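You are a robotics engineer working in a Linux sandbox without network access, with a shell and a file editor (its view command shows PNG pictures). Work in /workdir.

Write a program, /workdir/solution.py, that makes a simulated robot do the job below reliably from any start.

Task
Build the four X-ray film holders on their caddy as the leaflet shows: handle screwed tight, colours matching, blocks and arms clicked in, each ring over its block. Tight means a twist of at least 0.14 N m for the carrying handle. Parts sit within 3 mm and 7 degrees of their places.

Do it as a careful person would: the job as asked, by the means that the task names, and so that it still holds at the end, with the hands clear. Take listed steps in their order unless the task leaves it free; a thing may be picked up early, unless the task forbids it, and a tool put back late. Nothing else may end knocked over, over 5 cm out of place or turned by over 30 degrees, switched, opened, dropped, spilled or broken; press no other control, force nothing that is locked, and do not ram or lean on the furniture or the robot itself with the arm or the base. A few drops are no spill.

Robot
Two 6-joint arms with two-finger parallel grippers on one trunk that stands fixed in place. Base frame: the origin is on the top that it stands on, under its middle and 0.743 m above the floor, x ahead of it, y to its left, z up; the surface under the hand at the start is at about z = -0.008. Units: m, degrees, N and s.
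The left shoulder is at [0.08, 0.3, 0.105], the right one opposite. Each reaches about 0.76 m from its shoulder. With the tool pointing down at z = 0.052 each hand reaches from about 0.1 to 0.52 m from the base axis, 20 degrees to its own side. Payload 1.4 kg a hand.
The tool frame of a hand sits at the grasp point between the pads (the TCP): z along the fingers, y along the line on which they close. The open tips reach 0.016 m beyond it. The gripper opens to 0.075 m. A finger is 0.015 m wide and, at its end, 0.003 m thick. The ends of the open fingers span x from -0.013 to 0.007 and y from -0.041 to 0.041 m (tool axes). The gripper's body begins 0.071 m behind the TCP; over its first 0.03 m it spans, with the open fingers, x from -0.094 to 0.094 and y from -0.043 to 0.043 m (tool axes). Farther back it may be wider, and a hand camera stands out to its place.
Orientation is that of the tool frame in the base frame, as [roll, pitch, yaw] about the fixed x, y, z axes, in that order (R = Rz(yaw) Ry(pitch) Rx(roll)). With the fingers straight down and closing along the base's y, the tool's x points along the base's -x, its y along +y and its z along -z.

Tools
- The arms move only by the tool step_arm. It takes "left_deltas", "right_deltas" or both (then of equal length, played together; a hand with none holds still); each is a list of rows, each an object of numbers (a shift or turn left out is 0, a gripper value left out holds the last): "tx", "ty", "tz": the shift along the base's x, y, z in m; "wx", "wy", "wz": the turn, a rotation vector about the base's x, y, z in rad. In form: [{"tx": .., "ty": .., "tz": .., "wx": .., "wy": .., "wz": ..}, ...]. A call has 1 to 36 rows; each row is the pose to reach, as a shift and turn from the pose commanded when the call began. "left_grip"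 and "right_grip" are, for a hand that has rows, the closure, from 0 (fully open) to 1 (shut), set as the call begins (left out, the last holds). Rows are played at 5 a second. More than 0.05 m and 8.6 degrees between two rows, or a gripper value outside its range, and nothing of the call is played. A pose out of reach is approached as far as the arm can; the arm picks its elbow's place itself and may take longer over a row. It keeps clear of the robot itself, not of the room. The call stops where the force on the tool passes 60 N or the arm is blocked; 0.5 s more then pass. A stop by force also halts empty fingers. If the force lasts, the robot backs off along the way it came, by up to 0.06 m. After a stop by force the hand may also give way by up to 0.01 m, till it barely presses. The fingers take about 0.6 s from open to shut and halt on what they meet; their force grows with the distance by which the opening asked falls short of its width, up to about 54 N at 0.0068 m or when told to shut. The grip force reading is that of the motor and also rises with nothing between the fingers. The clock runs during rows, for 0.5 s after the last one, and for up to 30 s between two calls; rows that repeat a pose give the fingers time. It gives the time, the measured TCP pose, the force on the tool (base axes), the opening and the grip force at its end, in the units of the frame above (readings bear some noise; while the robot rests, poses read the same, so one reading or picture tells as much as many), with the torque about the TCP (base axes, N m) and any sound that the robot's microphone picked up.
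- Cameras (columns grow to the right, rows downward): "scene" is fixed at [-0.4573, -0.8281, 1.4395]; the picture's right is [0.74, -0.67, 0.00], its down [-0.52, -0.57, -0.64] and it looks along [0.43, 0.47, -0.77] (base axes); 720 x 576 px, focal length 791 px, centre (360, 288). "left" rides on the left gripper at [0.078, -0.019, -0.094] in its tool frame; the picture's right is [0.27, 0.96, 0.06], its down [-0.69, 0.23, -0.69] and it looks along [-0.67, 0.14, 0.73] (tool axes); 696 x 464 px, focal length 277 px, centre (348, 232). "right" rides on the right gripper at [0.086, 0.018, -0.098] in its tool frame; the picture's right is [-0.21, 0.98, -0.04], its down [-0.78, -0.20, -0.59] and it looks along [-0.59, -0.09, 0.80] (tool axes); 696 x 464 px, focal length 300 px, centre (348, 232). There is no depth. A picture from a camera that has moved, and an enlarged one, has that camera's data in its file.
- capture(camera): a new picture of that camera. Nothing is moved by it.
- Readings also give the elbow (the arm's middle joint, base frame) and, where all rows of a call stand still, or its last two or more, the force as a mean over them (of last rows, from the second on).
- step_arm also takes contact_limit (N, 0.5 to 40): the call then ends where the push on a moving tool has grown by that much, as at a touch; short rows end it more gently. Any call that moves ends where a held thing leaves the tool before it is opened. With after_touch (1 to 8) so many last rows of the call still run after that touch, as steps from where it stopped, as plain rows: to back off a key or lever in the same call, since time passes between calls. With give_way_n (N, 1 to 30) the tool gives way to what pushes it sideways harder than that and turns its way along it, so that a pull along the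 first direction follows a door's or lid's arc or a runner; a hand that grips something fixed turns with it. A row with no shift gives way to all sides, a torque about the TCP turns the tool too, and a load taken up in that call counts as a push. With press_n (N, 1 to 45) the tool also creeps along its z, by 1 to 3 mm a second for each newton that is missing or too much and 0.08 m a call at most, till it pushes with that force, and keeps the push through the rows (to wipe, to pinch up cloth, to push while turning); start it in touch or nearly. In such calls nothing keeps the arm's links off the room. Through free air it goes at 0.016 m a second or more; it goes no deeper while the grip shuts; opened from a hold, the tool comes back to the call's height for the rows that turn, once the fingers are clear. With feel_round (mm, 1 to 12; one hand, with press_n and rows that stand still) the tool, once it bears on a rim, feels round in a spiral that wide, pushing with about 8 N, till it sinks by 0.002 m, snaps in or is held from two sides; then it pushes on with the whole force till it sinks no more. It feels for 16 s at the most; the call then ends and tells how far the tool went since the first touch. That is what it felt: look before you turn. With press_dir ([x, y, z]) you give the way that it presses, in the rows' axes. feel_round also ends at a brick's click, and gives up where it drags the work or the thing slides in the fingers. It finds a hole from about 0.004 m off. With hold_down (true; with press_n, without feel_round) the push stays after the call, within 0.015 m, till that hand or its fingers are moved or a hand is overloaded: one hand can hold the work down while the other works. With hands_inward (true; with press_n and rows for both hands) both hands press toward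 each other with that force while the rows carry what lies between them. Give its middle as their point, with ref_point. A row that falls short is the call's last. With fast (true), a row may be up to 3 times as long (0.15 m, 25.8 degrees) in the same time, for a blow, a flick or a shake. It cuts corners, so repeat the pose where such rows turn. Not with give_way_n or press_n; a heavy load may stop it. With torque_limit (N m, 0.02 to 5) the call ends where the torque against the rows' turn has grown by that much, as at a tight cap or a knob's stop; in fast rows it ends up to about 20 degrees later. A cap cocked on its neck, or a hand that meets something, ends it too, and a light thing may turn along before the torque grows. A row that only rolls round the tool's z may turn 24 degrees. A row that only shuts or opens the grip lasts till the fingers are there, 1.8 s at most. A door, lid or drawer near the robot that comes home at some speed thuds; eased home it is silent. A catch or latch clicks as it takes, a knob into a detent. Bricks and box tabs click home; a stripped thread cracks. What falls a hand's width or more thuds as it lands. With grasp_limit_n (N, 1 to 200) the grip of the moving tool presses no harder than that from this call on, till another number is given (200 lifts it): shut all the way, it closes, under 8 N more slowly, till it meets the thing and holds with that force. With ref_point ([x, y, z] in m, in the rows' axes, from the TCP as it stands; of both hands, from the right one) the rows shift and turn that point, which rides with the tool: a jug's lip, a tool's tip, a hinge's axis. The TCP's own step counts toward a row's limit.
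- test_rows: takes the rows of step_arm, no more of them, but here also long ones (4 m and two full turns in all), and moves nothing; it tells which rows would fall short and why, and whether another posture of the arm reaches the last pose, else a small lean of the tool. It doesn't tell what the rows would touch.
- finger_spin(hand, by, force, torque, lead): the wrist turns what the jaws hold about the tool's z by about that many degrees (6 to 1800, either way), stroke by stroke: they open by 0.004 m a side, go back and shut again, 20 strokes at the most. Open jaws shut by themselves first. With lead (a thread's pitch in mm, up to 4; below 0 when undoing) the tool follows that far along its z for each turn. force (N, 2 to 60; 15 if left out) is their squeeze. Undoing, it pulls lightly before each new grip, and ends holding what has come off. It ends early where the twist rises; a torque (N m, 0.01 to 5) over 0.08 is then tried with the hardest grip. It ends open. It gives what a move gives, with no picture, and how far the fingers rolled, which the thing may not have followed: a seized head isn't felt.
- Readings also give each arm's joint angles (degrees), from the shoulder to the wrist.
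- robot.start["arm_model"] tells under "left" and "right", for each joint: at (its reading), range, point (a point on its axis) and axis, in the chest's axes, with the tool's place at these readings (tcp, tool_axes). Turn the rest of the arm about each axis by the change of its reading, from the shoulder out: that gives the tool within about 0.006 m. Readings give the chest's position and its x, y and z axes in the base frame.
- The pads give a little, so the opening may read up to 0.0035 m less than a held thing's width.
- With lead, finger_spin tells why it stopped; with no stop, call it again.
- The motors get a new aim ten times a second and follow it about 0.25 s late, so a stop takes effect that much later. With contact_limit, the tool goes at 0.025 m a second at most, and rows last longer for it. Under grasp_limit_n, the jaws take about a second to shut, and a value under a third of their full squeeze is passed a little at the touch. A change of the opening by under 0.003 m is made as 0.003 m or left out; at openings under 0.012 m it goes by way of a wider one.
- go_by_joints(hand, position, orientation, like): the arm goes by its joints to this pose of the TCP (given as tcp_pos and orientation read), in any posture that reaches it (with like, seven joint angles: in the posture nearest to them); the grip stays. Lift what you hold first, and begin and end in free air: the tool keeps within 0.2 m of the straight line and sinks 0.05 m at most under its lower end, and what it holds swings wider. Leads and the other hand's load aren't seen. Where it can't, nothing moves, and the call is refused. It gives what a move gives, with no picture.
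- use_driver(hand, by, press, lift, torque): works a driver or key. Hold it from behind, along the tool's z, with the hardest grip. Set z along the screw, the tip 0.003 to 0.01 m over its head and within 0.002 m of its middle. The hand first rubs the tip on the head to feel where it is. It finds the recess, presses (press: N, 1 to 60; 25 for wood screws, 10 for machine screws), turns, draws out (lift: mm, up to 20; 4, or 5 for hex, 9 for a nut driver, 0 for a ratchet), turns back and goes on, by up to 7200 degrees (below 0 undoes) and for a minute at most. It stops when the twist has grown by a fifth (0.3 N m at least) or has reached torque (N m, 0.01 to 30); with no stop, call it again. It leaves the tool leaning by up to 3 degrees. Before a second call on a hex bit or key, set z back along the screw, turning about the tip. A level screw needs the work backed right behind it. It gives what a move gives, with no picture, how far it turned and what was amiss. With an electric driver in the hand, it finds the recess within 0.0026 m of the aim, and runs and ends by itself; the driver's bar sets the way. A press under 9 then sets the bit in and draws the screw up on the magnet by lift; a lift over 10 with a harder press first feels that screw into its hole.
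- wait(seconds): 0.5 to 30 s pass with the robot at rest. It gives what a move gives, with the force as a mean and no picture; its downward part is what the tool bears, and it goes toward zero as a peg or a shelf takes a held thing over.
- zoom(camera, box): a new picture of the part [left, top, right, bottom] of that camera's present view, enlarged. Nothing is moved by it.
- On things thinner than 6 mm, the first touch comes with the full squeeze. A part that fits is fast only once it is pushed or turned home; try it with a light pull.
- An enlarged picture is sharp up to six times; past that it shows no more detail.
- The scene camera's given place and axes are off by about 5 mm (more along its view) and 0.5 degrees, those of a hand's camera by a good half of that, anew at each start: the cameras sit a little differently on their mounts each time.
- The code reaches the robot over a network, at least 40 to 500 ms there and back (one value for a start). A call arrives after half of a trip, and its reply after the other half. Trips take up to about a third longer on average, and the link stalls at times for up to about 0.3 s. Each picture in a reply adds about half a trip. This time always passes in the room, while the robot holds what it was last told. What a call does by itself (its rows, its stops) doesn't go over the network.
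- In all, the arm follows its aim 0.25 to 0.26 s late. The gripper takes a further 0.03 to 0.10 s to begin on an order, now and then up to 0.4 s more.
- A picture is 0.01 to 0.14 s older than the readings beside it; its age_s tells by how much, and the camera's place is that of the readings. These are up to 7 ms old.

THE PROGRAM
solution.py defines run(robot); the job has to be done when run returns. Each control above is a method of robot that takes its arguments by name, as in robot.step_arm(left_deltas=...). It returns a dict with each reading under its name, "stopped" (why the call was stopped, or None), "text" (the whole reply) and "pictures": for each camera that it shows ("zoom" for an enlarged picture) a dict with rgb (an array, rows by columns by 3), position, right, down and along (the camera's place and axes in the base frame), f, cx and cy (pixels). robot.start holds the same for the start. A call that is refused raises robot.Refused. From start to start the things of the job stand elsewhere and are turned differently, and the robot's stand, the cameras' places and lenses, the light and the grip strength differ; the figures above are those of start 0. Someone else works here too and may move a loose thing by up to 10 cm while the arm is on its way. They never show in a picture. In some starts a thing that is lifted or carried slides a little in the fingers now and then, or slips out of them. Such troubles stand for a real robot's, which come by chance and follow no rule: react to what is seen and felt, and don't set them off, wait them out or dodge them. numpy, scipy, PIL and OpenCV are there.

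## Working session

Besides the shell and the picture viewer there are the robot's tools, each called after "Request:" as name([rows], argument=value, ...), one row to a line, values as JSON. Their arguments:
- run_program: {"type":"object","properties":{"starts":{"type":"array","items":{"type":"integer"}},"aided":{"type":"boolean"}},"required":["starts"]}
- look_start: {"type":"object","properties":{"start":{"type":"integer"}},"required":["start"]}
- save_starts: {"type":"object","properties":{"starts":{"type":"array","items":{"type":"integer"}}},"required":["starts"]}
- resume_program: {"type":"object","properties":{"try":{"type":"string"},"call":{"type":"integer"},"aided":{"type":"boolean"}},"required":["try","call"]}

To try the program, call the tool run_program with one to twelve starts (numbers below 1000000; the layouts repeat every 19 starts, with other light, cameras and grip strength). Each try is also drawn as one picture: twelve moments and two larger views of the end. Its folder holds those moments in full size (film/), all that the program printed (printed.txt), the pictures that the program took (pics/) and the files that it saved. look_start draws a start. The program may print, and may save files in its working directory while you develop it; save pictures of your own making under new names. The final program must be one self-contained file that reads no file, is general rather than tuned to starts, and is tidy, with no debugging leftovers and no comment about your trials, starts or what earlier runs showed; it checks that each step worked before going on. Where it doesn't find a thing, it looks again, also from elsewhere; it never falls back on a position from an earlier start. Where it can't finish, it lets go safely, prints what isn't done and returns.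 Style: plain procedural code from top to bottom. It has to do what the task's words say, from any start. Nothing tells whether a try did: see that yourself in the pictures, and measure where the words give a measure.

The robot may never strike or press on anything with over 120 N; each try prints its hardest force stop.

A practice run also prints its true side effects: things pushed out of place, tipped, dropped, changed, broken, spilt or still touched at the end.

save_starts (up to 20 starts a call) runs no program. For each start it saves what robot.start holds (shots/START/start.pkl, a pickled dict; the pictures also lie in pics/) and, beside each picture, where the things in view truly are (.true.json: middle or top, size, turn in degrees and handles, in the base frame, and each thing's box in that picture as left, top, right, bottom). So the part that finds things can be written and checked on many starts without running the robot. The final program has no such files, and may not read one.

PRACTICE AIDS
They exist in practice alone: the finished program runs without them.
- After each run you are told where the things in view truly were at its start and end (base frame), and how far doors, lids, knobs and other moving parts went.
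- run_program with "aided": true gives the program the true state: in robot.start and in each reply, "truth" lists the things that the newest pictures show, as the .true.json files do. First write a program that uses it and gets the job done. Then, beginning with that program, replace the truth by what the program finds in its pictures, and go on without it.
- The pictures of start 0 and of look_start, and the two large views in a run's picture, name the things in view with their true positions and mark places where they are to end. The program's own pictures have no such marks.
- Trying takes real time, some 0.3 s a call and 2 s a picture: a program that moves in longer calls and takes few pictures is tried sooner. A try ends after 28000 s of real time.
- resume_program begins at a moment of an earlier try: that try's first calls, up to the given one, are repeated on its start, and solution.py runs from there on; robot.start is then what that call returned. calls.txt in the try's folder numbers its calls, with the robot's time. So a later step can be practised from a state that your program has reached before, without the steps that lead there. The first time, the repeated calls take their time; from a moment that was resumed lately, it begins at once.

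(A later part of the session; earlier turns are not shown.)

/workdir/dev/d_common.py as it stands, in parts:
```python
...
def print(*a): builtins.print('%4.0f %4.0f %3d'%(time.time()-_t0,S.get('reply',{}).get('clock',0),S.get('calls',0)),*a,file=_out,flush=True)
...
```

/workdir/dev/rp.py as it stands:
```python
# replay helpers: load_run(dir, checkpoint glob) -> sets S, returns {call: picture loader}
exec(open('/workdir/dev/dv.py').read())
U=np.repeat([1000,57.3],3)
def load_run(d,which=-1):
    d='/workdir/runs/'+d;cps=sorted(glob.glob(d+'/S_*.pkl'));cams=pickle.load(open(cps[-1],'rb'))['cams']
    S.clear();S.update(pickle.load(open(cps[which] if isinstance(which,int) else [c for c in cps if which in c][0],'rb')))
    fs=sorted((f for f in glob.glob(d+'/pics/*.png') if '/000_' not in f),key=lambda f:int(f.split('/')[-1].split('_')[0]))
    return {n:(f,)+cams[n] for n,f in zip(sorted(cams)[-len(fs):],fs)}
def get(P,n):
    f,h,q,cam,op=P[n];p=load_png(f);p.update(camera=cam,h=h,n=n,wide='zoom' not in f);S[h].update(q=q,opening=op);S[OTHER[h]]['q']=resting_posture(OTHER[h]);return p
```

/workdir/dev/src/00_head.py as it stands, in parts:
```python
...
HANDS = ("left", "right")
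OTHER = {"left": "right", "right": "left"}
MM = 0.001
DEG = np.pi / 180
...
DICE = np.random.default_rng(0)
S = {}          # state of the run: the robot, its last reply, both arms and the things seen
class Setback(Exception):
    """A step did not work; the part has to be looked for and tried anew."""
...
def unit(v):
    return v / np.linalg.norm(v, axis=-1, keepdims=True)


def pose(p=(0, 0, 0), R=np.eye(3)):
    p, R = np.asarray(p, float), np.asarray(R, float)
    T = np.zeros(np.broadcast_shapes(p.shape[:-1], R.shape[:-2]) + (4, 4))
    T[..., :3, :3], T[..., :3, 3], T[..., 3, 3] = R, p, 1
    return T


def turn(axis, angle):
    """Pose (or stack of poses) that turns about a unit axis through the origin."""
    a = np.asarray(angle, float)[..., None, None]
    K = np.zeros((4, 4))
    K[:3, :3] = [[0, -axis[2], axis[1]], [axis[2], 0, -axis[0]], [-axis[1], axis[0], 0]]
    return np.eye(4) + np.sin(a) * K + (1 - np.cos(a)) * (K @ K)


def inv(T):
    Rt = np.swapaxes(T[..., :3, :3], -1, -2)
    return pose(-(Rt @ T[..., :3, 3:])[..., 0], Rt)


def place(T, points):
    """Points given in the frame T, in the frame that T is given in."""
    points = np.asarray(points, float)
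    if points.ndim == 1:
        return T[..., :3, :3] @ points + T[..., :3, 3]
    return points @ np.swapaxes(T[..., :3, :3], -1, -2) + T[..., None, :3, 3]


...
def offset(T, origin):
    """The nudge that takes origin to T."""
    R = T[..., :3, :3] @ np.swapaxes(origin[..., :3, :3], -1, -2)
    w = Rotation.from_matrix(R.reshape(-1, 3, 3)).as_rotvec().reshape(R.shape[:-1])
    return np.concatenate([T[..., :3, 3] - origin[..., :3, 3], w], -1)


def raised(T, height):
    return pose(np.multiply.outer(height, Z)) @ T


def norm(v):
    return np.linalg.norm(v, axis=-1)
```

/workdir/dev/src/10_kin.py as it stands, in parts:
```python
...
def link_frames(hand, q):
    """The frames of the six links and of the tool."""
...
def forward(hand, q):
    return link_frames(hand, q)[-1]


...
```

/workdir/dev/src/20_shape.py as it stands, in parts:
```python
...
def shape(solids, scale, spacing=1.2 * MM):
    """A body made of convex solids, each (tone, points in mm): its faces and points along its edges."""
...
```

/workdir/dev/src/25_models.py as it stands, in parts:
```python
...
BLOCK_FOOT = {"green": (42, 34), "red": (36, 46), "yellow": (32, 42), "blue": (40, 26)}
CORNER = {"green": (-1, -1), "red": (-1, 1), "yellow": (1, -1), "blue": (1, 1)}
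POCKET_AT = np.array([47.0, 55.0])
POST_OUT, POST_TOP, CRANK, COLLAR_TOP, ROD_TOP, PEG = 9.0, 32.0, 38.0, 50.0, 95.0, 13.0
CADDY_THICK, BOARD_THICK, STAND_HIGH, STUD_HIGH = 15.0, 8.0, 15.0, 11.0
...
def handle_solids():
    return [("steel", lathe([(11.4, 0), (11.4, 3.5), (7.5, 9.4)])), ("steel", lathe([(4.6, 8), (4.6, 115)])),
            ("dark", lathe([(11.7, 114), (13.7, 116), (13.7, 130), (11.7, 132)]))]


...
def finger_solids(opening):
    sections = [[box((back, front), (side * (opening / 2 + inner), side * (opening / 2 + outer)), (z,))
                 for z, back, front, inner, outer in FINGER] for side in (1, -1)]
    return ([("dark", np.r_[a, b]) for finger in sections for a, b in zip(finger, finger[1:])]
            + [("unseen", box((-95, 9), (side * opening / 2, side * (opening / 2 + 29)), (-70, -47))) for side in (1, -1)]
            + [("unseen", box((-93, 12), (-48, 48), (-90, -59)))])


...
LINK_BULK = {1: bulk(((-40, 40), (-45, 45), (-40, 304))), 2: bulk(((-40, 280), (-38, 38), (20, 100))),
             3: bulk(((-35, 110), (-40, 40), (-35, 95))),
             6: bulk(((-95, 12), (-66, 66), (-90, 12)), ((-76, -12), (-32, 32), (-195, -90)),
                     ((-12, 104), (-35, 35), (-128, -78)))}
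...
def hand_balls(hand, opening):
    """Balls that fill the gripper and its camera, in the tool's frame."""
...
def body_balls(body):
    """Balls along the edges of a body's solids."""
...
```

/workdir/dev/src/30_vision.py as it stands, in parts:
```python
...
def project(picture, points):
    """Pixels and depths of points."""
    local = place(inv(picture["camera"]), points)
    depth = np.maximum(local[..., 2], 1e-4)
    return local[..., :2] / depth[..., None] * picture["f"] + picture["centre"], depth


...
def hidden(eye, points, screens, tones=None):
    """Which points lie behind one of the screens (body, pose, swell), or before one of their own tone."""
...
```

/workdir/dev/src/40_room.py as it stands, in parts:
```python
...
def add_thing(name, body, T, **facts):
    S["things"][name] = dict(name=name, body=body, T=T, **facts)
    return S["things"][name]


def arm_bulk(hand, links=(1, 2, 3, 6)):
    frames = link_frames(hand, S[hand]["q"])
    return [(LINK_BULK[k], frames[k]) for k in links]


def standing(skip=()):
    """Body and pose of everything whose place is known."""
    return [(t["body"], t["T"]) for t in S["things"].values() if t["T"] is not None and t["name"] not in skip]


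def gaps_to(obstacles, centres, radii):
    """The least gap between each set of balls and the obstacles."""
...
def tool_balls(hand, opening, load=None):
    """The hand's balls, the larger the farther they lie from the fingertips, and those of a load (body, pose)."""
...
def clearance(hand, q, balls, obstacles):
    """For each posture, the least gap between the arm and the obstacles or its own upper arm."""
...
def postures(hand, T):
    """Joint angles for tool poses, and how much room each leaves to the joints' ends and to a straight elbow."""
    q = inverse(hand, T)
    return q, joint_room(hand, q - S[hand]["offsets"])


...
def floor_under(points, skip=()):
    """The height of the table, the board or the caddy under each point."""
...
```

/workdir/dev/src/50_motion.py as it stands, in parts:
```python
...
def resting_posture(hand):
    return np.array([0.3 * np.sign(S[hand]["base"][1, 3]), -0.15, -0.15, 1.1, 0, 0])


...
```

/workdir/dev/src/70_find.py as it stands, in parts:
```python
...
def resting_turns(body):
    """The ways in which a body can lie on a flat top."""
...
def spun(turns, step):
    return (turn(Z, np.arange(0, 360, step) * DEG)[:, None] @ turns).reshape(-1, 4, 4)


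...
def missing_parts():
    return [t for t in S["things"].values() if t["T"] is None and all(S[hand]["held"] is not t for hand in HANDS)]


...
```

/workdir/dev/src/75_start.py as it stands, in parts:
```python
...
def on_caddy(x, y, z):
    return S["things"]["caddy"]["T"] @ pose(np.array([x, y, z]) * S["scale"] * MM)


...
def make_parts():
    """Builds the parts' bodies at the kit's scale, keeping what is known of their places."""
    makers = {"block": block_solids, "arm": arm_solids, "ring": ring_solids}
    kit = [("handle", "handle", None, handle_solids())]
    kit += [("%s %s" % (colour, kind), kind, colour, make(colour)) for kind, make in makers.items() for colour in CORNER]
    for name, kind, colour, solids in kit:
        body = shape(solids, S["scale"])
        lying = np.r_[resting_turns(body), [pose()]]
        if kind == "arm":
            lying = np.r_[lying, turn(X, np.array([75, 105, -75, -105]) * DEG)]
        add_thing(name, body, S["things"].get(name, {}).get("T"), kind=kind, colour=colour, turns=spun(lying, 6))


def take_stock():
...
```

View /workdir/start0/pics/000_scene.png

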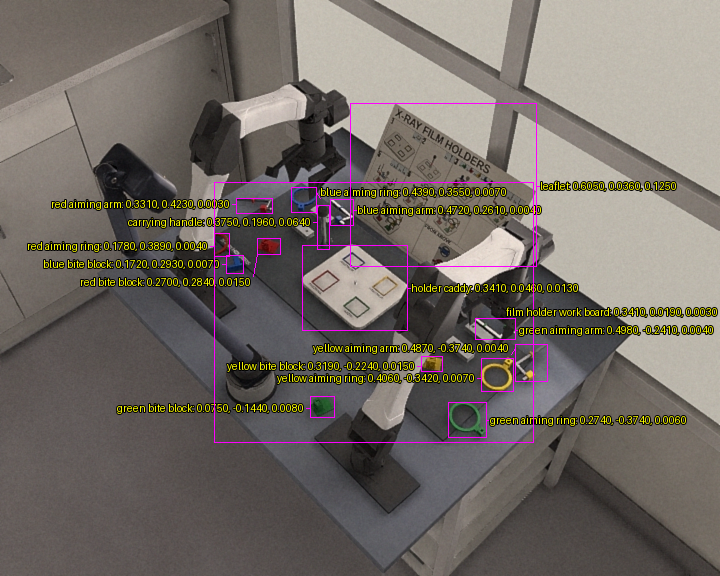

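```bash
cd /workdir/dev; cat dv.py; cat mont.py; ls ../runs; ls ../runs/012_start12; python3 - <<'E'
import json,glob
for st in range(19):
    try: tr={t['name']:t for c in ('scene','left','right') for t in json.load(open(f'/workdir/shots/{st}/pics/000_{c}.true.json'))['things']}
    except Exception as e: continue
    s=[]
    for n,t in sorted(tr.items(),key=lambda kv:kv[0].split()[::-1]):
        w=n.split()
        if w[-1] in('arm','block','ring','handle','caddy'):
            s.append('%s%s(%d,%d%s)'%(w[0][0],w[-1][0],t['centre'][0]*100,t['centre'][1]*100,(',%d'%t['tilt']) if w[-1]=='arm' and abs(t.get('tilt',0)-90)>8 else ''))
    print(st,' '.join(s))
E
```

```text
import glob,json,pickle,time,sys,os
for f in sorted(glob.glob('/workdir/dev/src/*.py')): exec(compile(open(f).read(),f,'exec'))
np.set_printoptions(precision=2,suppress=True,linewidth=200)
def load_png(f):
    j=json.load(open(f[:-4]+'.json'));j['rgb']=cv2.imread(f)[:,:,::-1].copy();return shot_pic(j)
def shot_pic(j,T=None):
    if T is None:
        R=Rotation.from_matrix(np.array([j['right'],j['down'],j['along']]).T).as_matrix();T=pose(j['position'],R)
    p=prepared(j,T);p['rgb']=j['rgb'];return p
def draw(pic,items,screens=[],im=None):
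    im=pic['rgb'][:,:,::-1].copy() if im is None else im
    for body,T in items:
        i,o,c=outline(pic,body,T,screens,2000)
        for u in project(pic,place(T,body['at'][i]))[0]: cv2.circle(im,(int(u[0]*8),int(u[1]*8)),8,(255,0,255),-1,cv2.LINE_AA,3)
    return im
def mont(ims,cols,out='/tmp/m.png',sc=1.0):
    ims=[cv2.resize(i,None,fx=sc,fy=sc,interpolation=cv2.INTER_AREA) for i in ims]
    H=max(i.shape[0] for i in ims);W=max(i.shape[1] for i in ims);rows=(len(ims)+cols-1)//cols
    M=np.zeros((rows*H,cols*W,3),np.uint8)
    for k,im in enumerate(ims): M[k//cols*H:k//cols*H+im.shape[0],k%cols*W:k%cols*W+im.shape[1]]=im
    cv2.imwrite(out,M)
def label(im,t):
    cv2.putText(im,t,(4,16),0,0.55,(0,0,0),3,cv2.LINE_AA);cv2.putText(im,t,(4,16),0,0.55,(0,255,255),1,cv2.LINE_AA);return im
def truth(start):
    d={}
    for c in ('scene','left','right'):
        for t in json.load(open(f'/workdir/shots/{start}/pics/000_{c}.true.json'))['things']: d[t['name']]=t
    return d
def fit_dims(build,par,free,obs,rounds=5,reach=1.2e-3,soft=3.0):
    """obs: list of dict(key,views,T,scale); build(par,key)->solids. Edge points follow the two nearest collinear corners."""
    for it in range(rounds):
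        n=len(free);Hs=np.eye(n)/soft**2;gs=np.zeros(n);res=[];cache={}
        for o in obs:
            k=(o['key'],o['scale'])
            if k not in cache:
                sol=build(par,o['key']);b=shape(sol,o['scale'])
                dc=np.array([(np.concatenate([np.asarray(p,float) for _,p in build({**par,f:par[f]+1e-3},o['key'])])*o['scale']*MM-b['points'])/1e-3 for f in free])
                D={};st=np.cumsum([0]+[len(c) for c in b['corners']])
                for P,t,w in zip(b['at'],b['along'],b['owner']):
                    c=b['corners'][w]-P;al=c@t;on=norm(np.cross(c,t))<1e-6
                    ia=np.argmin(np.where(on&(al>0),al,9));ib=np.argmin(np.where(on&(al<0),-al,9));u=-al[ib]/(al[ia]-al[ib])
                    D[P.tobytes()]=dc[:,st[w]+ia]*u+dc[:,st[w]+ib]*(1-u)
                cache[k]=b,D
            b,D=cache[k];o['body']=b
            doubt=o.get('doubt',[.02]*3+[.3]*3)
            o['T'],o['q'],_=fit(o['views'],b,o['T'],reach*(2 if it<2 else 1),doubt,o.get('prior'))
            A=[];r=[];W=[]
            for pic,scr in o['views']:
                e=edge_profiles(pic,b,o['T'],scr,reach*(2.5 if it<2 else 1))
                if not e: continue
                gap,w,sl=edge_errors(e,o['T'],max(1.5,e['half']*(0.6 if it<rounds-2 else 0.3)))
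                d=np.array([D[P.tobytes()] for P in e['points']])
                A.append(np.c_[sl,np.einsum('nc,nkc->nk',sl[:,:3]@o['T'][:3,:3],d)]);r.append(gap);W.append(w)
            A=np.concatenate(A);r=np.concatenate(r);W=np.concatenate(W);res.append(np.sqrt((W*r*r).sum()/W.sum()))
            H=A.T@(A*W[:,None]);g=A.T@(r*W);K=np.diag(1/np.array(doubt)**2);H[:6,:6]+=K
            if 'prior' in o: g[:6]-=K@offset(o['T'],o['prior'])
            Hi=np.linalg.inv(H[:6,:6]);Hs+=H[6:,6:]-H[6:,:6]@Hi@H[:6,6:];gs+=g[6:]-H[6:,:6]@Hi@g[:6]
        d=np.linalg.solve(Hs,gs)
        for f,x in zip(free,d): par[f]+=x
    sd=np.sqrt(np.diag(np.linalg.inv(Hs)))
    print(' '.join('%s=%.2f(%.2f)'%(f,par[f],s) for f,s in zip(free,sd)));print('rms',np.array(res),'q',np.array([o['q'] for o in obs]))
def centre_on(pic,body,T,col):
    m=colour_of(pic['layers'],HUES[col])[1]>0.4
    n,l,st,ce=cv2.connectedComponentsWithStats(m.astype(np.uint8));i=1+np.argmax(st[1:,4])
    pts=np.concatenate([c for c,t in zip(body['corners'],body['tones']) if t==col][:1 if 'steel' in body['tones'] else 99])
    u,d=project(pic,place(T,pts));a=sight_line(pic,(u.min(0)+u.max(0))/2);b=sight_line(pic,st[i,:2]+st[i,2:4]/2)
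    C=pic['camera'];return nudged(C,np.r_[0,0,0,np.cross(a,b)])@inv(C)@T
import sys,cv2,numpy as np
# usage: mont.py out cols scale [rot] files
out=sys.argv[1];cols=int(sys.argv[2]);sc=float(sys.argv[3]);fs=sys.argv[4:]
rot=False
if fs[0]=='rot':rot=True;fs=fs[1:]
ims=[]
for f in fs:
    im=cv2.imread(f)
    if rot: im=im[::-1,::-1].copy()
    im=cv2.resize(im,None,fx=sc,fy=sc,interpolation=cv2.INTER_AREA)
    cv2.putText(im,f.split('/')[-1][:-4],(3,12),0,0.45,(255,0,255),1,cv2.LINE_AA)
    ims.append(im)
H=max(i.shape[0] for i in ims);W=max(i.shape[1] for i in ims)
rows=(len(ims)+cols-1)//cols
M=np.zeros((rows*H,cols*W,3),np.uint8)
for k,im in enumerate(ims): M[k//cols*H:k//cols*H+im.shape[0],k%cols*W:k%cols*W+im.shape[1]]=im
cv2.imwrite(out,M)
002_start0
003_start0
004_start0
005_start0
006_start14
007_start14
008_start0
009_start0
009_start3
010_start3
011_start0
011_start14
011_start3
011_start8
012_start0
012_start12
012_start17
012_start2
S_0080_stock.pkl
calls.txt
film
film.png
log.txt
ov
pics
printed.txt
solution.py
0 ba(47,26) ga(49,-24) ra(33,42) ya(48,-37) bb(17,29) gb(7,-14) rb(27,28) yb(31,-22) hc(34,4) ch(37,19) br(43,35) gr(27,-37) rr(17,38) yr(40,-34)
1 ba(35,20) ga(30,-18) ra(45,21) ya(37,-36) bb(16,9) gb(21,-21) rb(16,18) yb(47,-38) hc(35,-1) ch(40,10) br(51,29) gr(28,29) rr(15,-40) yr(37,-44)
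2 ba(34,-23) ga(51,-17) ra(51,40) ya(32,32) bb(28,40) gb(16,-3) rb(17,17) yb(42,-22) hc(35,13) ch(40,26) br(23,-21) gr(33,45) rr(16,38) yr(43,-30)
3 ba(53,31) ga(36,-29) ra(41,23) ya(48,-33) bb(17,26) gb(24,7) rb(24,-27) yb(32,-28) hc(36,-1) ch(44,11) br(35,32) gr(25,-44) rr(13,17) yr(39,-39)
4 ba(44,28) ga(27,-13) ra(46,36) ya(44,-16) bb(18,33) gb(16,-18) rb(24,43) yb(49,-22) hc(32,8) ch(37,21) br(36,41) gr(26,-24) rr(15,41) yr(38,-32)
6 ba(27,41) ga(50,-35) ra(29,26) ya(36,-34) bb(18,33) gb(13,-13) rb(18,15) yb(52,-21) hc(34,7) ch(37,20) br(36,45) gr(23,-30) rr(20,44) yr(37,-27)
7 ba(39,38) ga(31,-14) ra(31,17) ya(34,-29) bb(19,32) gb(22,-19) yb(30,-28) hc(34,0) ch(38,14) br(31,38) gr(22,-42) rr(42,-37) yr(27,27)
8 ba(33,50) ga(42,-14,0) ra(33,36) ya(53,-13) bb(28,33) gb(36,-25) rb(14,22) yb(26,-11) hc(36,13) ch(40,28) br(45,45) gr(24,-25) rr(23,43) yr(48,-22)
9 ba(42,36) ga(28,-30) ra(40,20) ya(36,-42) bb(20,30) gb(19,-20) rb(29,-21) yb(20,20) hc(33,0) ch(39,13) br(50,32) gr(18,-42) rr(27,35) yr(38,-36)
10 ba(48,33) ga(44,-31) ra(33,34) ya(45,-23) bb(21,31) gb(10,-2) rb(25,21) yb(30,-15) hc(35,10) ch(41,23) br(19,-24) gr(38,44) rr(25,39) yr(35,-28)
11 ba(42,33) ga(49,-27) ra(39,20) ya(46,-41) bb(28,23) gb(32,-28) rb(22,27) yb(26,-18) hc(36,1) ch(43,13) br(51,28) gr(19,-34) rr(25,39) yr(38,-40)
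12 ba(37,36) ga(37,-25,18) ra(31,20) ya(28,-28) bb(18,1) gb(20,-18) rb(17,13) yb(26,-24) hc(32,-1) ch(36,13) br(48,29) gr(22,-46) rr(18,31) yr(47,-37)
13 ba(33,32) ga(30,-16) ra(40,20,81) ya(41,-34) bb(32,-24) gb(30,26) rb(24,-20) yb(28,18) hc(35,-1) ch(44,10) br(42,30) gr(18,-36) rr(16,12) yr(35,-37)
14 ba(40,27,0) ga(28,-21) ra(30,27) ya(31,-29) bb(17,19) gb(21,-20) rb(16,25) yb(37,-28) hc(29,6) ch(35,21) br(42,43) gr(19,-34) rr(24,35) yr(44,-31)
15 ba(39,32) ga(50,-14) ra(33,32) ya(39,-14) bb(26,38) gb(13,-8) rb(14,19) yb(47,-29) hc(35,13) ch(39,29) br(32,-20) gr(21,-29) rr(23,45) yr(43,50)
16 ba(33,27) ga(23,-41) ra(40,30) ya(40,-39) bb(8,6) rb(20,22) yb(29,-38) hc(30,-3) ch(39,8) br(49,26) gr(13,-46) rr(23,31) yr(38,-47)
17 ba(47,43) ga(39,-20) ra(31,44) ya(48,-22) bb(18,30) gb(17,0) rb(24,39) yb(47,-13) hc(32,16) ch(38,28) br(39,53) gr(22,-23) rr(22,53) yr(29,-17)
18 ba(53,21) ga(41,-25) ra(36,17) ya(51,-35) bb(21,24) rb(20,9) yb(32,-19) hc(36,-1) ch(44,12) br(50,31) gr(37,-38) rr(28,36) yr(28,-30)
```

```bash
cd /workdir/runs; ls 002_start0/pics | head -30; ls 012_start12/ov; tail -30 012_start12/log.txt; head -5 012_start12/calls.txt
```

```text
000_left.json
000_left.png
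000_right.json
000_right.png
000_scene.json
000_scene.png
001_zoom.json
001_zoom.png
002_zoom.json
002_zoom.png
003_zoom.json
003_zoom.png
004_zoom.json
004_zoom.png
005_zoom.json
005_zoom.png
006_zoom.json
006_zoom.png
009_left.json
009_left.png
0006.jpg
0026.jpg
0030.jpg
0031.jpg
0034.jpg
0035.jpg
0038.jpg
0041.jpg
0042.jpg
0046.jpg
0049.jpg
0050.jpg
0053.jpg
0054.jpg
0066.jpg
0067.jpg
  62   72  34   fit ['yellow ring'] 0.99 0.85 [ 434.34 -390.04    3.88] up [ 0.1  -0.07  0.99]
  63   72  35   fit ['green arm'] 0.89 0.48 [ 382.69 -274.11   12.17] up [-0.32  0.    0.95]
  69   78  38   fit ['blue block'] 0.97 0.39 [182.3   24.17  10.8 ] up [-0.03 -0.91 -0.41]
  72   81  41   fit ['green ring'] 0.00 0.00 [ 212.23 -428.07   -7.34] up [0. 0. 1.]
  73   81  42   fit ['green block'] 1.00 0.99 [ 196.25 -184.      2.31] up [ 0.02 -0.01  1.  ]
  80   89  46   fit ['blue arm'] 0.97 0.41 [348.59 405.49   2.64] up [-0.01 -1.    0.04]
  85   94  49   fit ['red block'] 1.00 0.92 [162.48 138.9   -3.67] up [0.12 0.11 0.99]
  86   94  50   fit ['red arm'] 0.98 0.42 [272.7  175.18   6.48] up [ 0.01 -1.    0.  ]
  91   98  53   fit ['blue ring'] 0.93 0.89 [506.43 299.17  -2.98] up [-0.17  0.01  0.99]
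  92   98  54   fit ['red ring'] 1.00 0.87 [205.2  318.07   4.41] up [ 0.13 -0.01  0.99]
 110  121  66   fit ['green ring'] 0.98 0.88 [ 211.34 -426.77   -5.99] up [0. 0. 1.]
 112  121  67   fit ['green block'] 1.00 0.28 [ 196.25 -184.      2.31] up [ 0.02 -0.    1.  ]
 119  130  70   cal 7 [315.81 -13.57  14.54] 0.9398 1.8
 123  135  73   cal 8 [316.01 -13.53  14.48] 0.9400 1.8
 132  147  77   cal 9 [316.   -13.49  14.56] 0.9400 1.8
 139  156  80   cal 10 [316.01 -13.53  14.58] 0.9400 1.8
 141  156  80 scale 0.9425 0.9400101959821099
 141  156  80 blue ring (array([ 3.02, -1.68,  2.88]), 10, 10)
 141  156  80 yellow ring (array([-3.62, -0.25,  2.33]), 7, 7)
 141  156  80 red ring (array([4.1 , 1.27, 0.95]), 8, 7)
 141  156  80 green ring (array([-3.39,  1.91,  1.14]), 0, 0)
 141  156  80 handle (array([ 1.62, -0.59,  0.23]), 0, 0)
 141  156  80 blue block (array([-0.73,  1.04, -3.75]), 114, 113)
 141  156  80 blue arm (array([ 4.39, -1.22,  1.59]), 88, 88)
 141  156  80 yellow block (array([-1.36, -0.52,  0.18]), 1, 0)
 141  156  80 yellow arm (array([-0.97, -0.66, -0.43]), 90, 90)
 141  156  80 red block (array([ 1.44,  0.95, -1.27]), 9, 10)
 141  156  80 red arm (array([ 3.06, -0.56, -0.79]), 90, 90)
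 141  156  80 green block (array([-1.26,  0.67,  1.9 ]), 1, 0)
 141  156  80 green arm (array([-0.63, -0.59, -1.22]), 19, 18)
1 2.0 s step_arm
2 3.8 s step_arm
3 6.1 s step_arm
4 8.3 s step_arm
5 11.2 s step_arm
```

View /workdir/start0/pics/000_left.png

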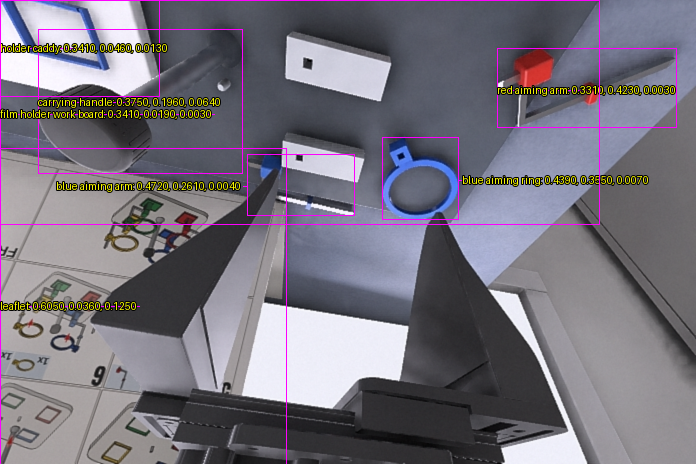

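```bash
cd /workdir/runs; ls 003_start0/pics 004_start0/pics | grep png | tr '\n' ' '; python3 ../dev/mont.py /tmp/m.png 3 0.6 002_start0/pics/00[1-6]_zoom.png
```

```text
000_left.png 000_right.png 000_scene.png 004_right.png 005_zoom.png 006_zoom.png 008_zoom.png 009_zoom.png 010_zoom.png 011_zoom.png 012_zoom.png 013_zoom.png 014_zoom.png 018_scene.png 019_zoom.png 020_zoom.png 000_left.png 000_right.png 000_scene.png 006_right.png 007_zoom.png 008_zoom.png 009_zoom.png 010_zoom.png 011_zoom.png 012_zoom.png 013_zoom.png 014_zoom.png 015_zoom.png 
```

View /tmp/m.png

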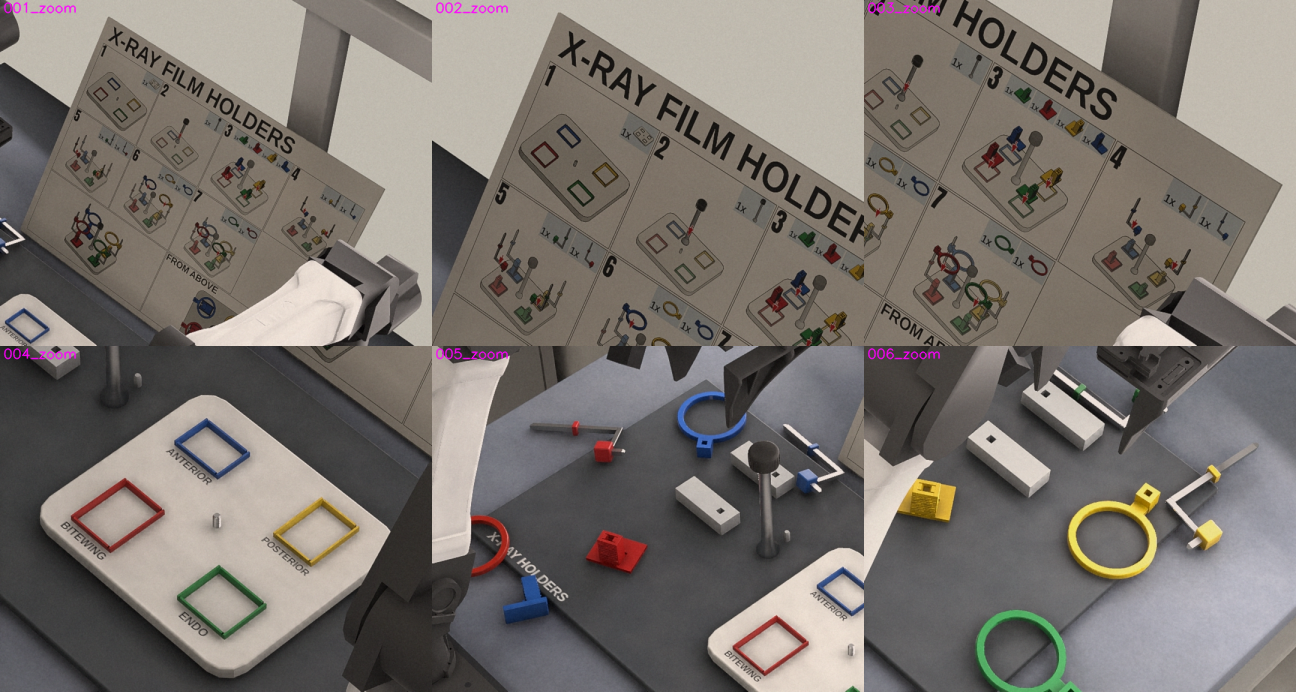

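```bash
cd /workdir/dev
cat > src/80_plan.py <<'E'
# ---------------------------------------------------------------- planning the grasps

SPARE = 4.5 * MM        # between each open finger and the part
HOVER = 24 * MM
REGRASP_COST = 2.0
ENTRY = {"handle": STUD_HIGH, "block": 4.8, "arm": PEG, "ring": ROD_TOP - COLLAR_TOP}
PINCHES = ((0.5, 3, 0), (1.5, 7, 0.1), (4, 9.5, 0.4), (-2, 9.5, 0.4))       # x and z on the pads, and a cost
HAND_CORNERS = np.c_[np.array([(7, 0, 12), (-4, 0, 12), (-93, 0, -55), (95, 0, -95)]) * MM, np.ones(4)]


def seat_on_caddy(kind, colour):
    """Where a part belongs, in the caddy's frame and in mm."""
    if kind == "handle":
        return pose()
    T = pose([*POCKET_AT * CORNER[colour], 0]) @ turn(Z, CORNER[colour][1] * 90 * DEG)
    return T @ pose({"block": (0, 0, 0), "arm": (POST_OUT, 0, POST_TOP),
                     "ring": (POST_OUT + CRANK, 0, POST_TOP + COLLAR_TOP)}[kind])


def seat_of(part):
    T = seat_on_caddy(part["kind"], part["colour"])
    return on_caddy(*T[:3, 3]) @ pose(R=T[:3, :3])


def entry_of(part):
    """How far a part goes down from where it first meets its seat."""
    return ENTRY[part["kind"]] * S["scale"] * MM


def nose_of(part):
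    """The point of a part that meets its seat first."""
    return -Z * (part["kind"] == "arm") * PEG * S["scale"] * MM


def grip_sites(kind, colour):
    """Where a part can be held: point, turn of the closing line from y, width, cost, further cost of mounting it so."""
    if kind == "handle":
        return [((0, 0, 123), heading, 27.4, 0, 0) for heading in range(0, 180, 15)]
    if kind == "block":
        x, y = BLOCK_FOOT[colour]
        return [((POST_OUT, 0, 24), 0, 20, 0, 0), ((POST_OUT, 0, 24), 90, 13, 0, 0),
                ((0, 0, 2), 0, y, 0.6, np.inf), ((0, 0, 2), 90, x, 0.6, np.inf)]
    if kind == "arm":
        collar = (CRANK, 0, COLLAR_TOP - 2.5)
        return [((0, 0, 9), 0, 16, 0, 0), ((0, 0, 13), 90, 14, 0.1, 0), (collar, 0, 11, 0.3, 0.3), (collar, 90, 11, 0.3, 0)]
    wall = [((31 * np.sin(a * DEG) - POST_OUT - CRANK, -31 * np.cos(a * DEG), 4), a, 6, 0.6, np.inf) for a in range(-180, 1, 45)]
    return [((0, 0, 8), 0, 13.8, 0, 0), ((0, 0, 12), 90, 13.8, 0.3, 0)] + wall


def make_grasps(part):
    """All ways to hold a part: the tool's poses in its frame, the widths, and the two costs."""
    rows = [(pose(np.array(point) * S["scale"] * MM) @ turn(Z, (heading + flip) * DEG) @ turn(Y, lean * DEG)
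             @ pose([-x * MM, 0, -z * MM]), width * S["scale"] * MM, cost + loose, mounting)
            for point, heading, width, cost, mounting in grip_sites(part["kind"], part["colour"])
            for flip in (0, 180) for lean in np.arange(0, 360, 7.5)
            for x, z, loose in PINCHES[:1 if part["kind"] == "handle" else None]]
    return [np.array(column) for column in zip(*rows)]


def way_out(T):
    """The direction in which the fingers leave a grasp: upward, along the pads."""
    return unit(Z - T[..., :3, 1] * T[..., 2:3, 1])


def squeeze_cost(gap, least, ample):
    return np.where(gap < least, np.inf, np.clip((ample - gap) / (ample - least), 0, 1) ** 2)


def crowding(hand, q, opening, part, poses):
    """The cost of the hand's nearness to other things, and to the part at its poses, over the steps of each way."""
    balls = tool_balls(hand, opening)
    tips = balls[:, 2] > -16 * MM
    obstacles = standing([part["name"]]) + arm_bulk(OTHER[hand], resting_posture(OTHER[hand]))
    T = forward(hand, q)
    tip_gap = gaps_to(obstacles, place(T.reshape(-1, 4, 4), balls[tips, :3]), balls[tips, 3])
    arm_gap = clearance(hand, q.reshape(-1, 6), balls[~tips], obstacles)
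    own_gap = gaps_to([(part["body"], pose())], place((inv(poses) @ T).reshape(-1, 4, 4), balls[:, :3]), balls[:, 3])
    shut = hand_balls(hand, opening - 2 * SPARE + 3 * MM)
    pad_gap = gaps_to([(part["body"], pose())], place(inv(poses) @ T[0], shut[:, :3]), shut[:, 3])
    cost = (squeeze_cost(tip_gap, 0.2 * MM, 2.5 * MM) + 1.5 * squeeze_cost(arm_gap, MM, 12 * MM)
            + squeeze_cost(own_gap, 0.5 * MM, 3 * MM))
    return np.where(pad_gap > 0, cost.reshape(q.shape[:2]).max(0), np.inf)


def hold_costs(part, poses, lifts, wanted=True):
    """For poses of a part, the cost of each hand holding it there by each grasp; inf where that was not found possible."""
    grasps, widths, costs, _ = part["grasps"]
    total = np.full((len(poses), len(HANDS), len(grasps)), np.inf)
    heights = np.einsum("nc,gck->ngk", poses[:, 2], grasps)
    likely = ((heights[..., 2] < -0.25) & (np.abs(heights[..., 1]) < 0.65)
              & ((heights @ HAND_CORNERS.T).min(-1) > S["things"]["table"]["T"][2, 3]))
    for h, hand in enumerate(HANDS):
        i, g = DICE.permutation(np.argwhere(likely & np.broadcast_to(wanted, total.shape)[:, h]))[:20000].T
        T = poses[i] @ grasps[g]
        rise = np.broadcast_to(lifts, len(poses))[i, None] * way_out(T)
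        q, room = postures(hand, pose(np.multiply.outer([0, 0.4, 1], rise)) @ T)
        cost = costs[g] + squeeze_cost(room.min(0), 3 * DEG, 12 * DEG) + 0.4 * (1 + T[:, 2, 2]) + 3 * T[:, 2, 1] ** 2
        reached = np.flatnonzero(np.isfinite(cost))[:1500]
        for width in np.unique(widths[g[reached]]):
            k = reached[widths[g[reached]] == width]
            total[i[k], h, g[k]] = cost[k] + crowding(hand, q[:, k], width + 2 * SPARE, part, poses[i[k]])
    return total


def blindness(part):
    """For each hand and grasp, the cost of how badly the camera sees the nose of the held part."""
    noses, costs = place(inv(part["grasps"][0]), nose_of(part)), []
    for hand in HANDS:
        view = dict(S[hand]["lens"], camera=S[hand]["mount"])
        pixels = project(view, noses)[0]
        fingers = [(shape(finger_solids(11), 1.0, 1.0), pose(), 0.0)]
        covered = hidden(view["camera"][:3, 3], noses, fingers) & (part["kind"] in ("arm", "handle"))
        costs.append(2 * np.minimum(squeeze_cost(np.minimum(pixels, view["size"] - pixels).min(1), 0, 50), 2) + covered)
    return np.array(costs) + part["grasps"][3]


def mounting_costs(part):
    seat = seat_of(part)
    costs = hold_costs(part, seat[None], entry_of(part) + HOVER)[0] + blindness(part)
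    if part["kind"] == "handle":
        turned = hold_costs(part, seat @ turn(Z, -np.arange(15, 181, 15) * DEG), entry_of(part), np.isfinite(costs))
        costs += 8 / (1 + np.isfinite(turned).cumprod(0).sum(0))
    return costs


def on_floor(part, spots, turns):
    T = pose(spots - place(turns, part["body"]["middle"])) @ turns
    return raised(T, floor_under(spots) - place(T, part["body"]["points"])[..., 2].min(1))


def stops_for(part, count):
    """Free places to put a part down on its way: poses of release and of rest, costs, and the names of the stands."""
    board, body = S["things"]["board"]["T"], part["body"]
    spots = DICE.uniform([0.09, -0.4, 0], [0.48, 0.4, 0], (count, 3)) + board[1, 3] * Y
    spots[::3] = DICE.uniform([0.09, -0.15, 0], [0.25, 0.15, 0], spots[::3].shape)
    lying = part["lying"][DICE.integers(len(part["lying"]), size=count)]
    if part["kind"] != "arm":
        lying[::2] = pose()
    tips = DICE.choice({"block": [0, 12, 25], "ring": [0, 0, 0, 30, 60], "arm": [0, 0, 0, 30, 60], "handle": [0]}[part["kind"]], count)
    quarters, spins = turn(Z, DICE.integers(4, size=count) * 90 * DEG), turn(Z, DICE.uniform(0, 2 * np.pi, count))
    release = on_floor(part, spots, spins @ turn(X, tips * DEG) @ quarters @ lying)
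    rest = on_floor(part, spots, spins @ quarters @ lying)
    rim = spots[:, None] + 1.35 * (place(rest, body["points"]) - spots[:, None])
    level = np.ptp(floor_under(rim.reshape(-1, 3)).reshape(count, -1), axis=1) == 0
    level &= floor_under(spots) <= board[2, 3]
    balls = body_balls(body)
    free = gaps_to(standing([part["name"], "table", "board"]), place(rest, balls[:, :3]), balls[:, 3]) > (10 + tips / 4) * MM
    stops = [(a, b, tip / 30, "") for a, b, tip in zip(release[level & free], rest[level & free], tips[level & free])]
    for name in [name for name in S["things"] if name.startswith("stand") and part["kind"] == "arm"]:
        upright = S["things"][name]["T"] @ turn(Z, np.arange(4) * 90 * DEG)
        gaps = gaps_to(standing([part["name"], name, "table", "board"]), place(upright, balls[:, :3]), balls[:, 3])
        stops += 20 * [(T, T, 0.5, name) for T in upright[gaps > 5 * MM]]
    return [np.array(column) for column in zip(*stops)]


def plan_move(part):
    """The hand, the grasp and the stop (None for the seat) of the first move on a part's best way to its seat."""
    first = hold_costs(part, part["T"][None], HOVER + entry_of(part) * (part["kind"] == "arm"))[0]
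    onward = mounting_costs(part)
    if np.isinf(first).all() or np.isinf(onward).all():
        raise Setback("the %s can't be held %s" % (part["name"], "where it lies" if np.isinf(first).all() else "at its seat"))
    targets = np.full(onward.shape, None)
    for stage in range(1, 6):
        if (first + onward).min() < first.min() + onward.min() + stage * (REGRASP_COST + 0.6):
            break
        release, rest, costs, stands = stops_for(part, 2000)
        lifts = HOVER + entry_of(part) * (stands != "")
        costs = costs + REGRASP_COST + (hold_costs(part, rest, lifts, np.isfinite(onward)) + onward).min((1, 2))
        useful = np.flatnonzero(np.isfinite(costs))
        for wanted in (np.isfinite(first), True) if len(useful) else ():
            puts = hold_costs(part, release[useful], lifts[useful], wanted) + costs[useful, None, None]
            puts[stands[useful] != ""] += blindness(part)
            for h, g in np.argwhere(puts.min(0) < onward):
                k = useful[puts[:, h, g].argmin()]
                onward[h, g], targets[h, g] = puts[:, h, g].min(), dict(release=release[k], rest=rest[k], stand=stands[k])
            if (first + onward).min() < first.min() + onward.min() + (stage + 1) * (REGRASP_COST + 0.6):
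                break
    if np.isinf(first + onward).all():
        raise Setback("no way was found to bring the %s to its seat" % part["name"])
    h, g = np.unravel_index((first + onward).argmin(), onward.shape)
    S["dev"] = (first[h, g], onward[h, g], first.min(), onward.min(), stage)
    return HANDS[h], part["grasps"][0][g], part["grasps"][1][g], targets[h, g]


E
python3 - <<'E'
import re
def sub(f,a,b):
    s=open(f).read();assert a in s,(f,a);open(f,'w').write(s.replace(a,b))
sub('src/40_room.py','''def arm_bulk(hand, links=(1, 2, 3, 6)):
    frames = link_frames(hand, S[hand]["q"])
    return [(LINK_BULK[k], frames[k]) for k in links]''','''def arm_bulk(hand, q=None):
    frames = link_frames(hand, S[hand]["q"] if q is None else q)
    return [(body, frames[k]) for k, body in LINK_BULK.items()]''')
sub('src/70_find.py','''if t["T"] is None and all(S[hand]["held"] is not t for hand in HANDS)]''','''if "kind" in t and t["T"] is None and all(S[hand]["held"] is not t for hand in HANDS)]''')
sub('src/75_start.py','''    makers = {"block": block_solids, "arm": arm_solids, "ring": ring_solids}
    kit = [("handle", "handle", None, handle_solids())]
    kit += [("%s %s" % (colour, kind), kind, colour, make(colour)) for kind, make in makers.items() for colour in CORNER]
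    for name, kind, colour, solids in kit:
        body = shape(solids, S["scale"])
        lying = np.r_[resting_turns(body), [pose()]]
        if kind == "arm":
            lying = np.r_[lying, turn(X, np.array([75, 105, -75, -105]) * DEG)]
        add_thing(name, body, S["things"].get(name, {}).get("T"), kind=kind, colour=colour, turns=spun(lying, 6))
''','''    makers = {"block": block_solids, "arm": arm_solids, "ring": ring_solids}
    for name in ORDER:
        colour, _, kind = name.rpartition(" ")
        solids = makers[kind](colour) if colour else handle_solids()
        body = shape(solids, S["scale"])
        lying = resting_turns(body) if colour else turn(X, np.array([0, 89, 180]) * DEG)
        leaning = turn(X, np.array([0, 75, 105, -75, -105] if kind == "arm" else []) * DEG)
        part = add_thing(name, body, S["things"].get(name, {}).get("T"), kind=kind, colour=colour, solids=solids,
                         lying=lying, turns=spun(np.r_[lying, leaning], 6), mounted=False)
        part["grasps"] = make_grasps(part)
''')
sub('src/00_head.py','''MM = 0.001''','''ORDER = ("handle", "green block", "red block", "yellow block", "blue block", "yellow arm", "blue arm", "green arm", "red arm",
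         "yellow ring", "blue ring", "green ring", "red ring")
MM = 0.001''')
E
cat > sub.py <<'E'
def sub(f,a,b):
    f='/workdir/dev/'+f;s=open(f).read();assert s.count(a)==1,(f,s.count(a),a);open(f,'w').write(s.replace(a,b))
E
cat > bench_plan.py <<'E'
exec(open('/workdir/dev/rp.py').read())
def gdesc(G,w,T):
    t=T@G;return 'w%.0f lean%+.0f'%(w/S['scale']*1000,-np.arcsin(t[2,0])/DEG)
for d in sys.argv[1:]:
    load_run(d,'stock');make_parts();print(d)
    for n in ORDER:
        p=S['things'][n];out=[];t0=time.time()
        for k in range(5):
            if p['T'] is None: break
            try: h,G,w,stop=plan_move(p)
            except Setback as e: out.append(str(e));break
            to=seat_of(p) if stop is None else stop['release']
            out.append('%s %s>%s %s[%.1f %.1f|%.1f %.1f]'%(h[0],gdesc(G,w,p['T']),gdesc(G,w,to).split('lean')[1],'' if stop is None else stop['stand'] or 'tbl(%d,%d,t%d)'%(*to[:2,3]*100,norm(offset(to,stop['rest'])[3:])/DEG+.5),*S['dev'][:4]))
            if stop is None: break
            p['T']=stop['rest']
        p['T']=seat_of(p);print('  %-12s %2.0fs'%(n,time.time()-t0),'; '.join(out),flush=True)
E
(python3 bench_plan.py 012_start12 > /tmp/a.txt 2>&1 &  python3 bench_plan.py 012_start17 > /tmp/b.txt 2>&1; wait); cat /tmp/a.txt /tmp/b.txt
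```

```text
012_start12
  handle        0s l w27 lean+22>+23 [0.0 1.0|0.0 1.0]
  green block   0s r w13 lean+45>+45 [0.1 0.1|0.0 0.0]
  red block     0s l w13 lean+39>+45 [0.1 0.1|0.0 0.0]
  yellow block  0s r w13 lean+15>+15 [0.1 0.2|0.0 0.0]
  blue block    5s l w13 lean+6>+12 tbl(14,-4,t12)[0.1 5.8|0.1 0.0]; r w13 lean+36>-35 tbl(27,-17,t25)[0.2 3.1|0.1 0.0]; r w13 lean+7>+7 [0.0 0.0|0.0 0.0]
  yellow arm    2s r w11 lean+38>-52 stand 2[0.9 4.0|0.5 0.3]; r w11 lean+7>+7 [0.3 0.3|0.1 0.3]
  blue arm      4s l w14 lean-20>+35 tbl(14,-10,t30)[0.5 5.5|0.5 0.3]; r w16 lean+4>+23 [0.4 0.6|0.0 0.3]
  green arm     0s r w11 lean+34>+15 [0.4 0.6|0.0 0.3]
  red arm       2s l w11 lean+37>-52 stand 0[0.8 4.0|0.5 0.3]; l w11 lean+0>+0 [0.3 0.3|0.1 0.3]
  yellow ring   0s r w14 lean+16>+23 [0.1 0.3|0.1 0.1]
  blue ring     3s l w14 lean+5>+15 tbl(28,25,t0)[0.1 3.1|0.1 0.1]; l w14 lean+23>+23 [0.5 0.4|0.1 0.1]
  green ring    0s r w14 lean+15>+15 [0.1 0.3|0.1 0.2]
  red ring      0s l w14 lean-30>-38 [1.1 0.4|0.8 0.2]
012_start17
  handle        0s l w27 lean+15>+15 [0.0 0.9|0.0 0.9]
  green block   0s l w20 lean-1>+0 [0.3 0.0|0.0 0.0]
  red block     0s l w13 lean+30>+30 [0.5 1.7|0.0 0.0]
  yellow block  0s r w13 lean+6>+23 [0.9 1.4|0.1 0.0]
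  blue block    9s l w40 lean-29>-21 tbl(25,-4,t25)[2.3 8.5|2.3 0.0]; r w13 lean+44>-40 tbl(22,-7,t12)[0.2 2.8|0.1 0.0]; l w20 lean+7>+7 [0.0 0.0|0.0 0.0]
  yellow arm    4s r w14 lean-8>+42 tbl(26,-7,t30)[0.5 5.3|0.5 0.3]; l w11 lean+14>+15 [0.6 0.3|0.0 0.3]
  blue arm      3s l w14 lean+41>-13 tbl(28,31,t30)[2.1 4.9|1.4 0.3]; l w11 lean-11>+7 [0.3 0.7|0.0 0.3]
  green arm     1s r w14 lean+31>-28 tbl(13,-3,t30)[1.0 4.9|0.5 0.3]; l w11 lean+4>+23 [0.3 0.6|0.0 0.3]
  red arm       3s l w14 lean-15>+14 tbl(24,-11,t60)[0.7 5.6|0.5 0.3]; l w11 lean+0>+0 [0.6 0.3|0.0 0.3]
  yellow ring   0s l w14 lean+37>+38 [0.8 0.9|0.1 0.2]
  blue ring     0s l w14 lean+14>+7 [1.2 1.4|0.2 0.9]
  green ring    0s r w14 lean-30>-30 [0.8 0.8|0.3 0.2]
  red ring      0s l w14 lean+12>+15 [0.7 0.9|0.1 0.9]
```

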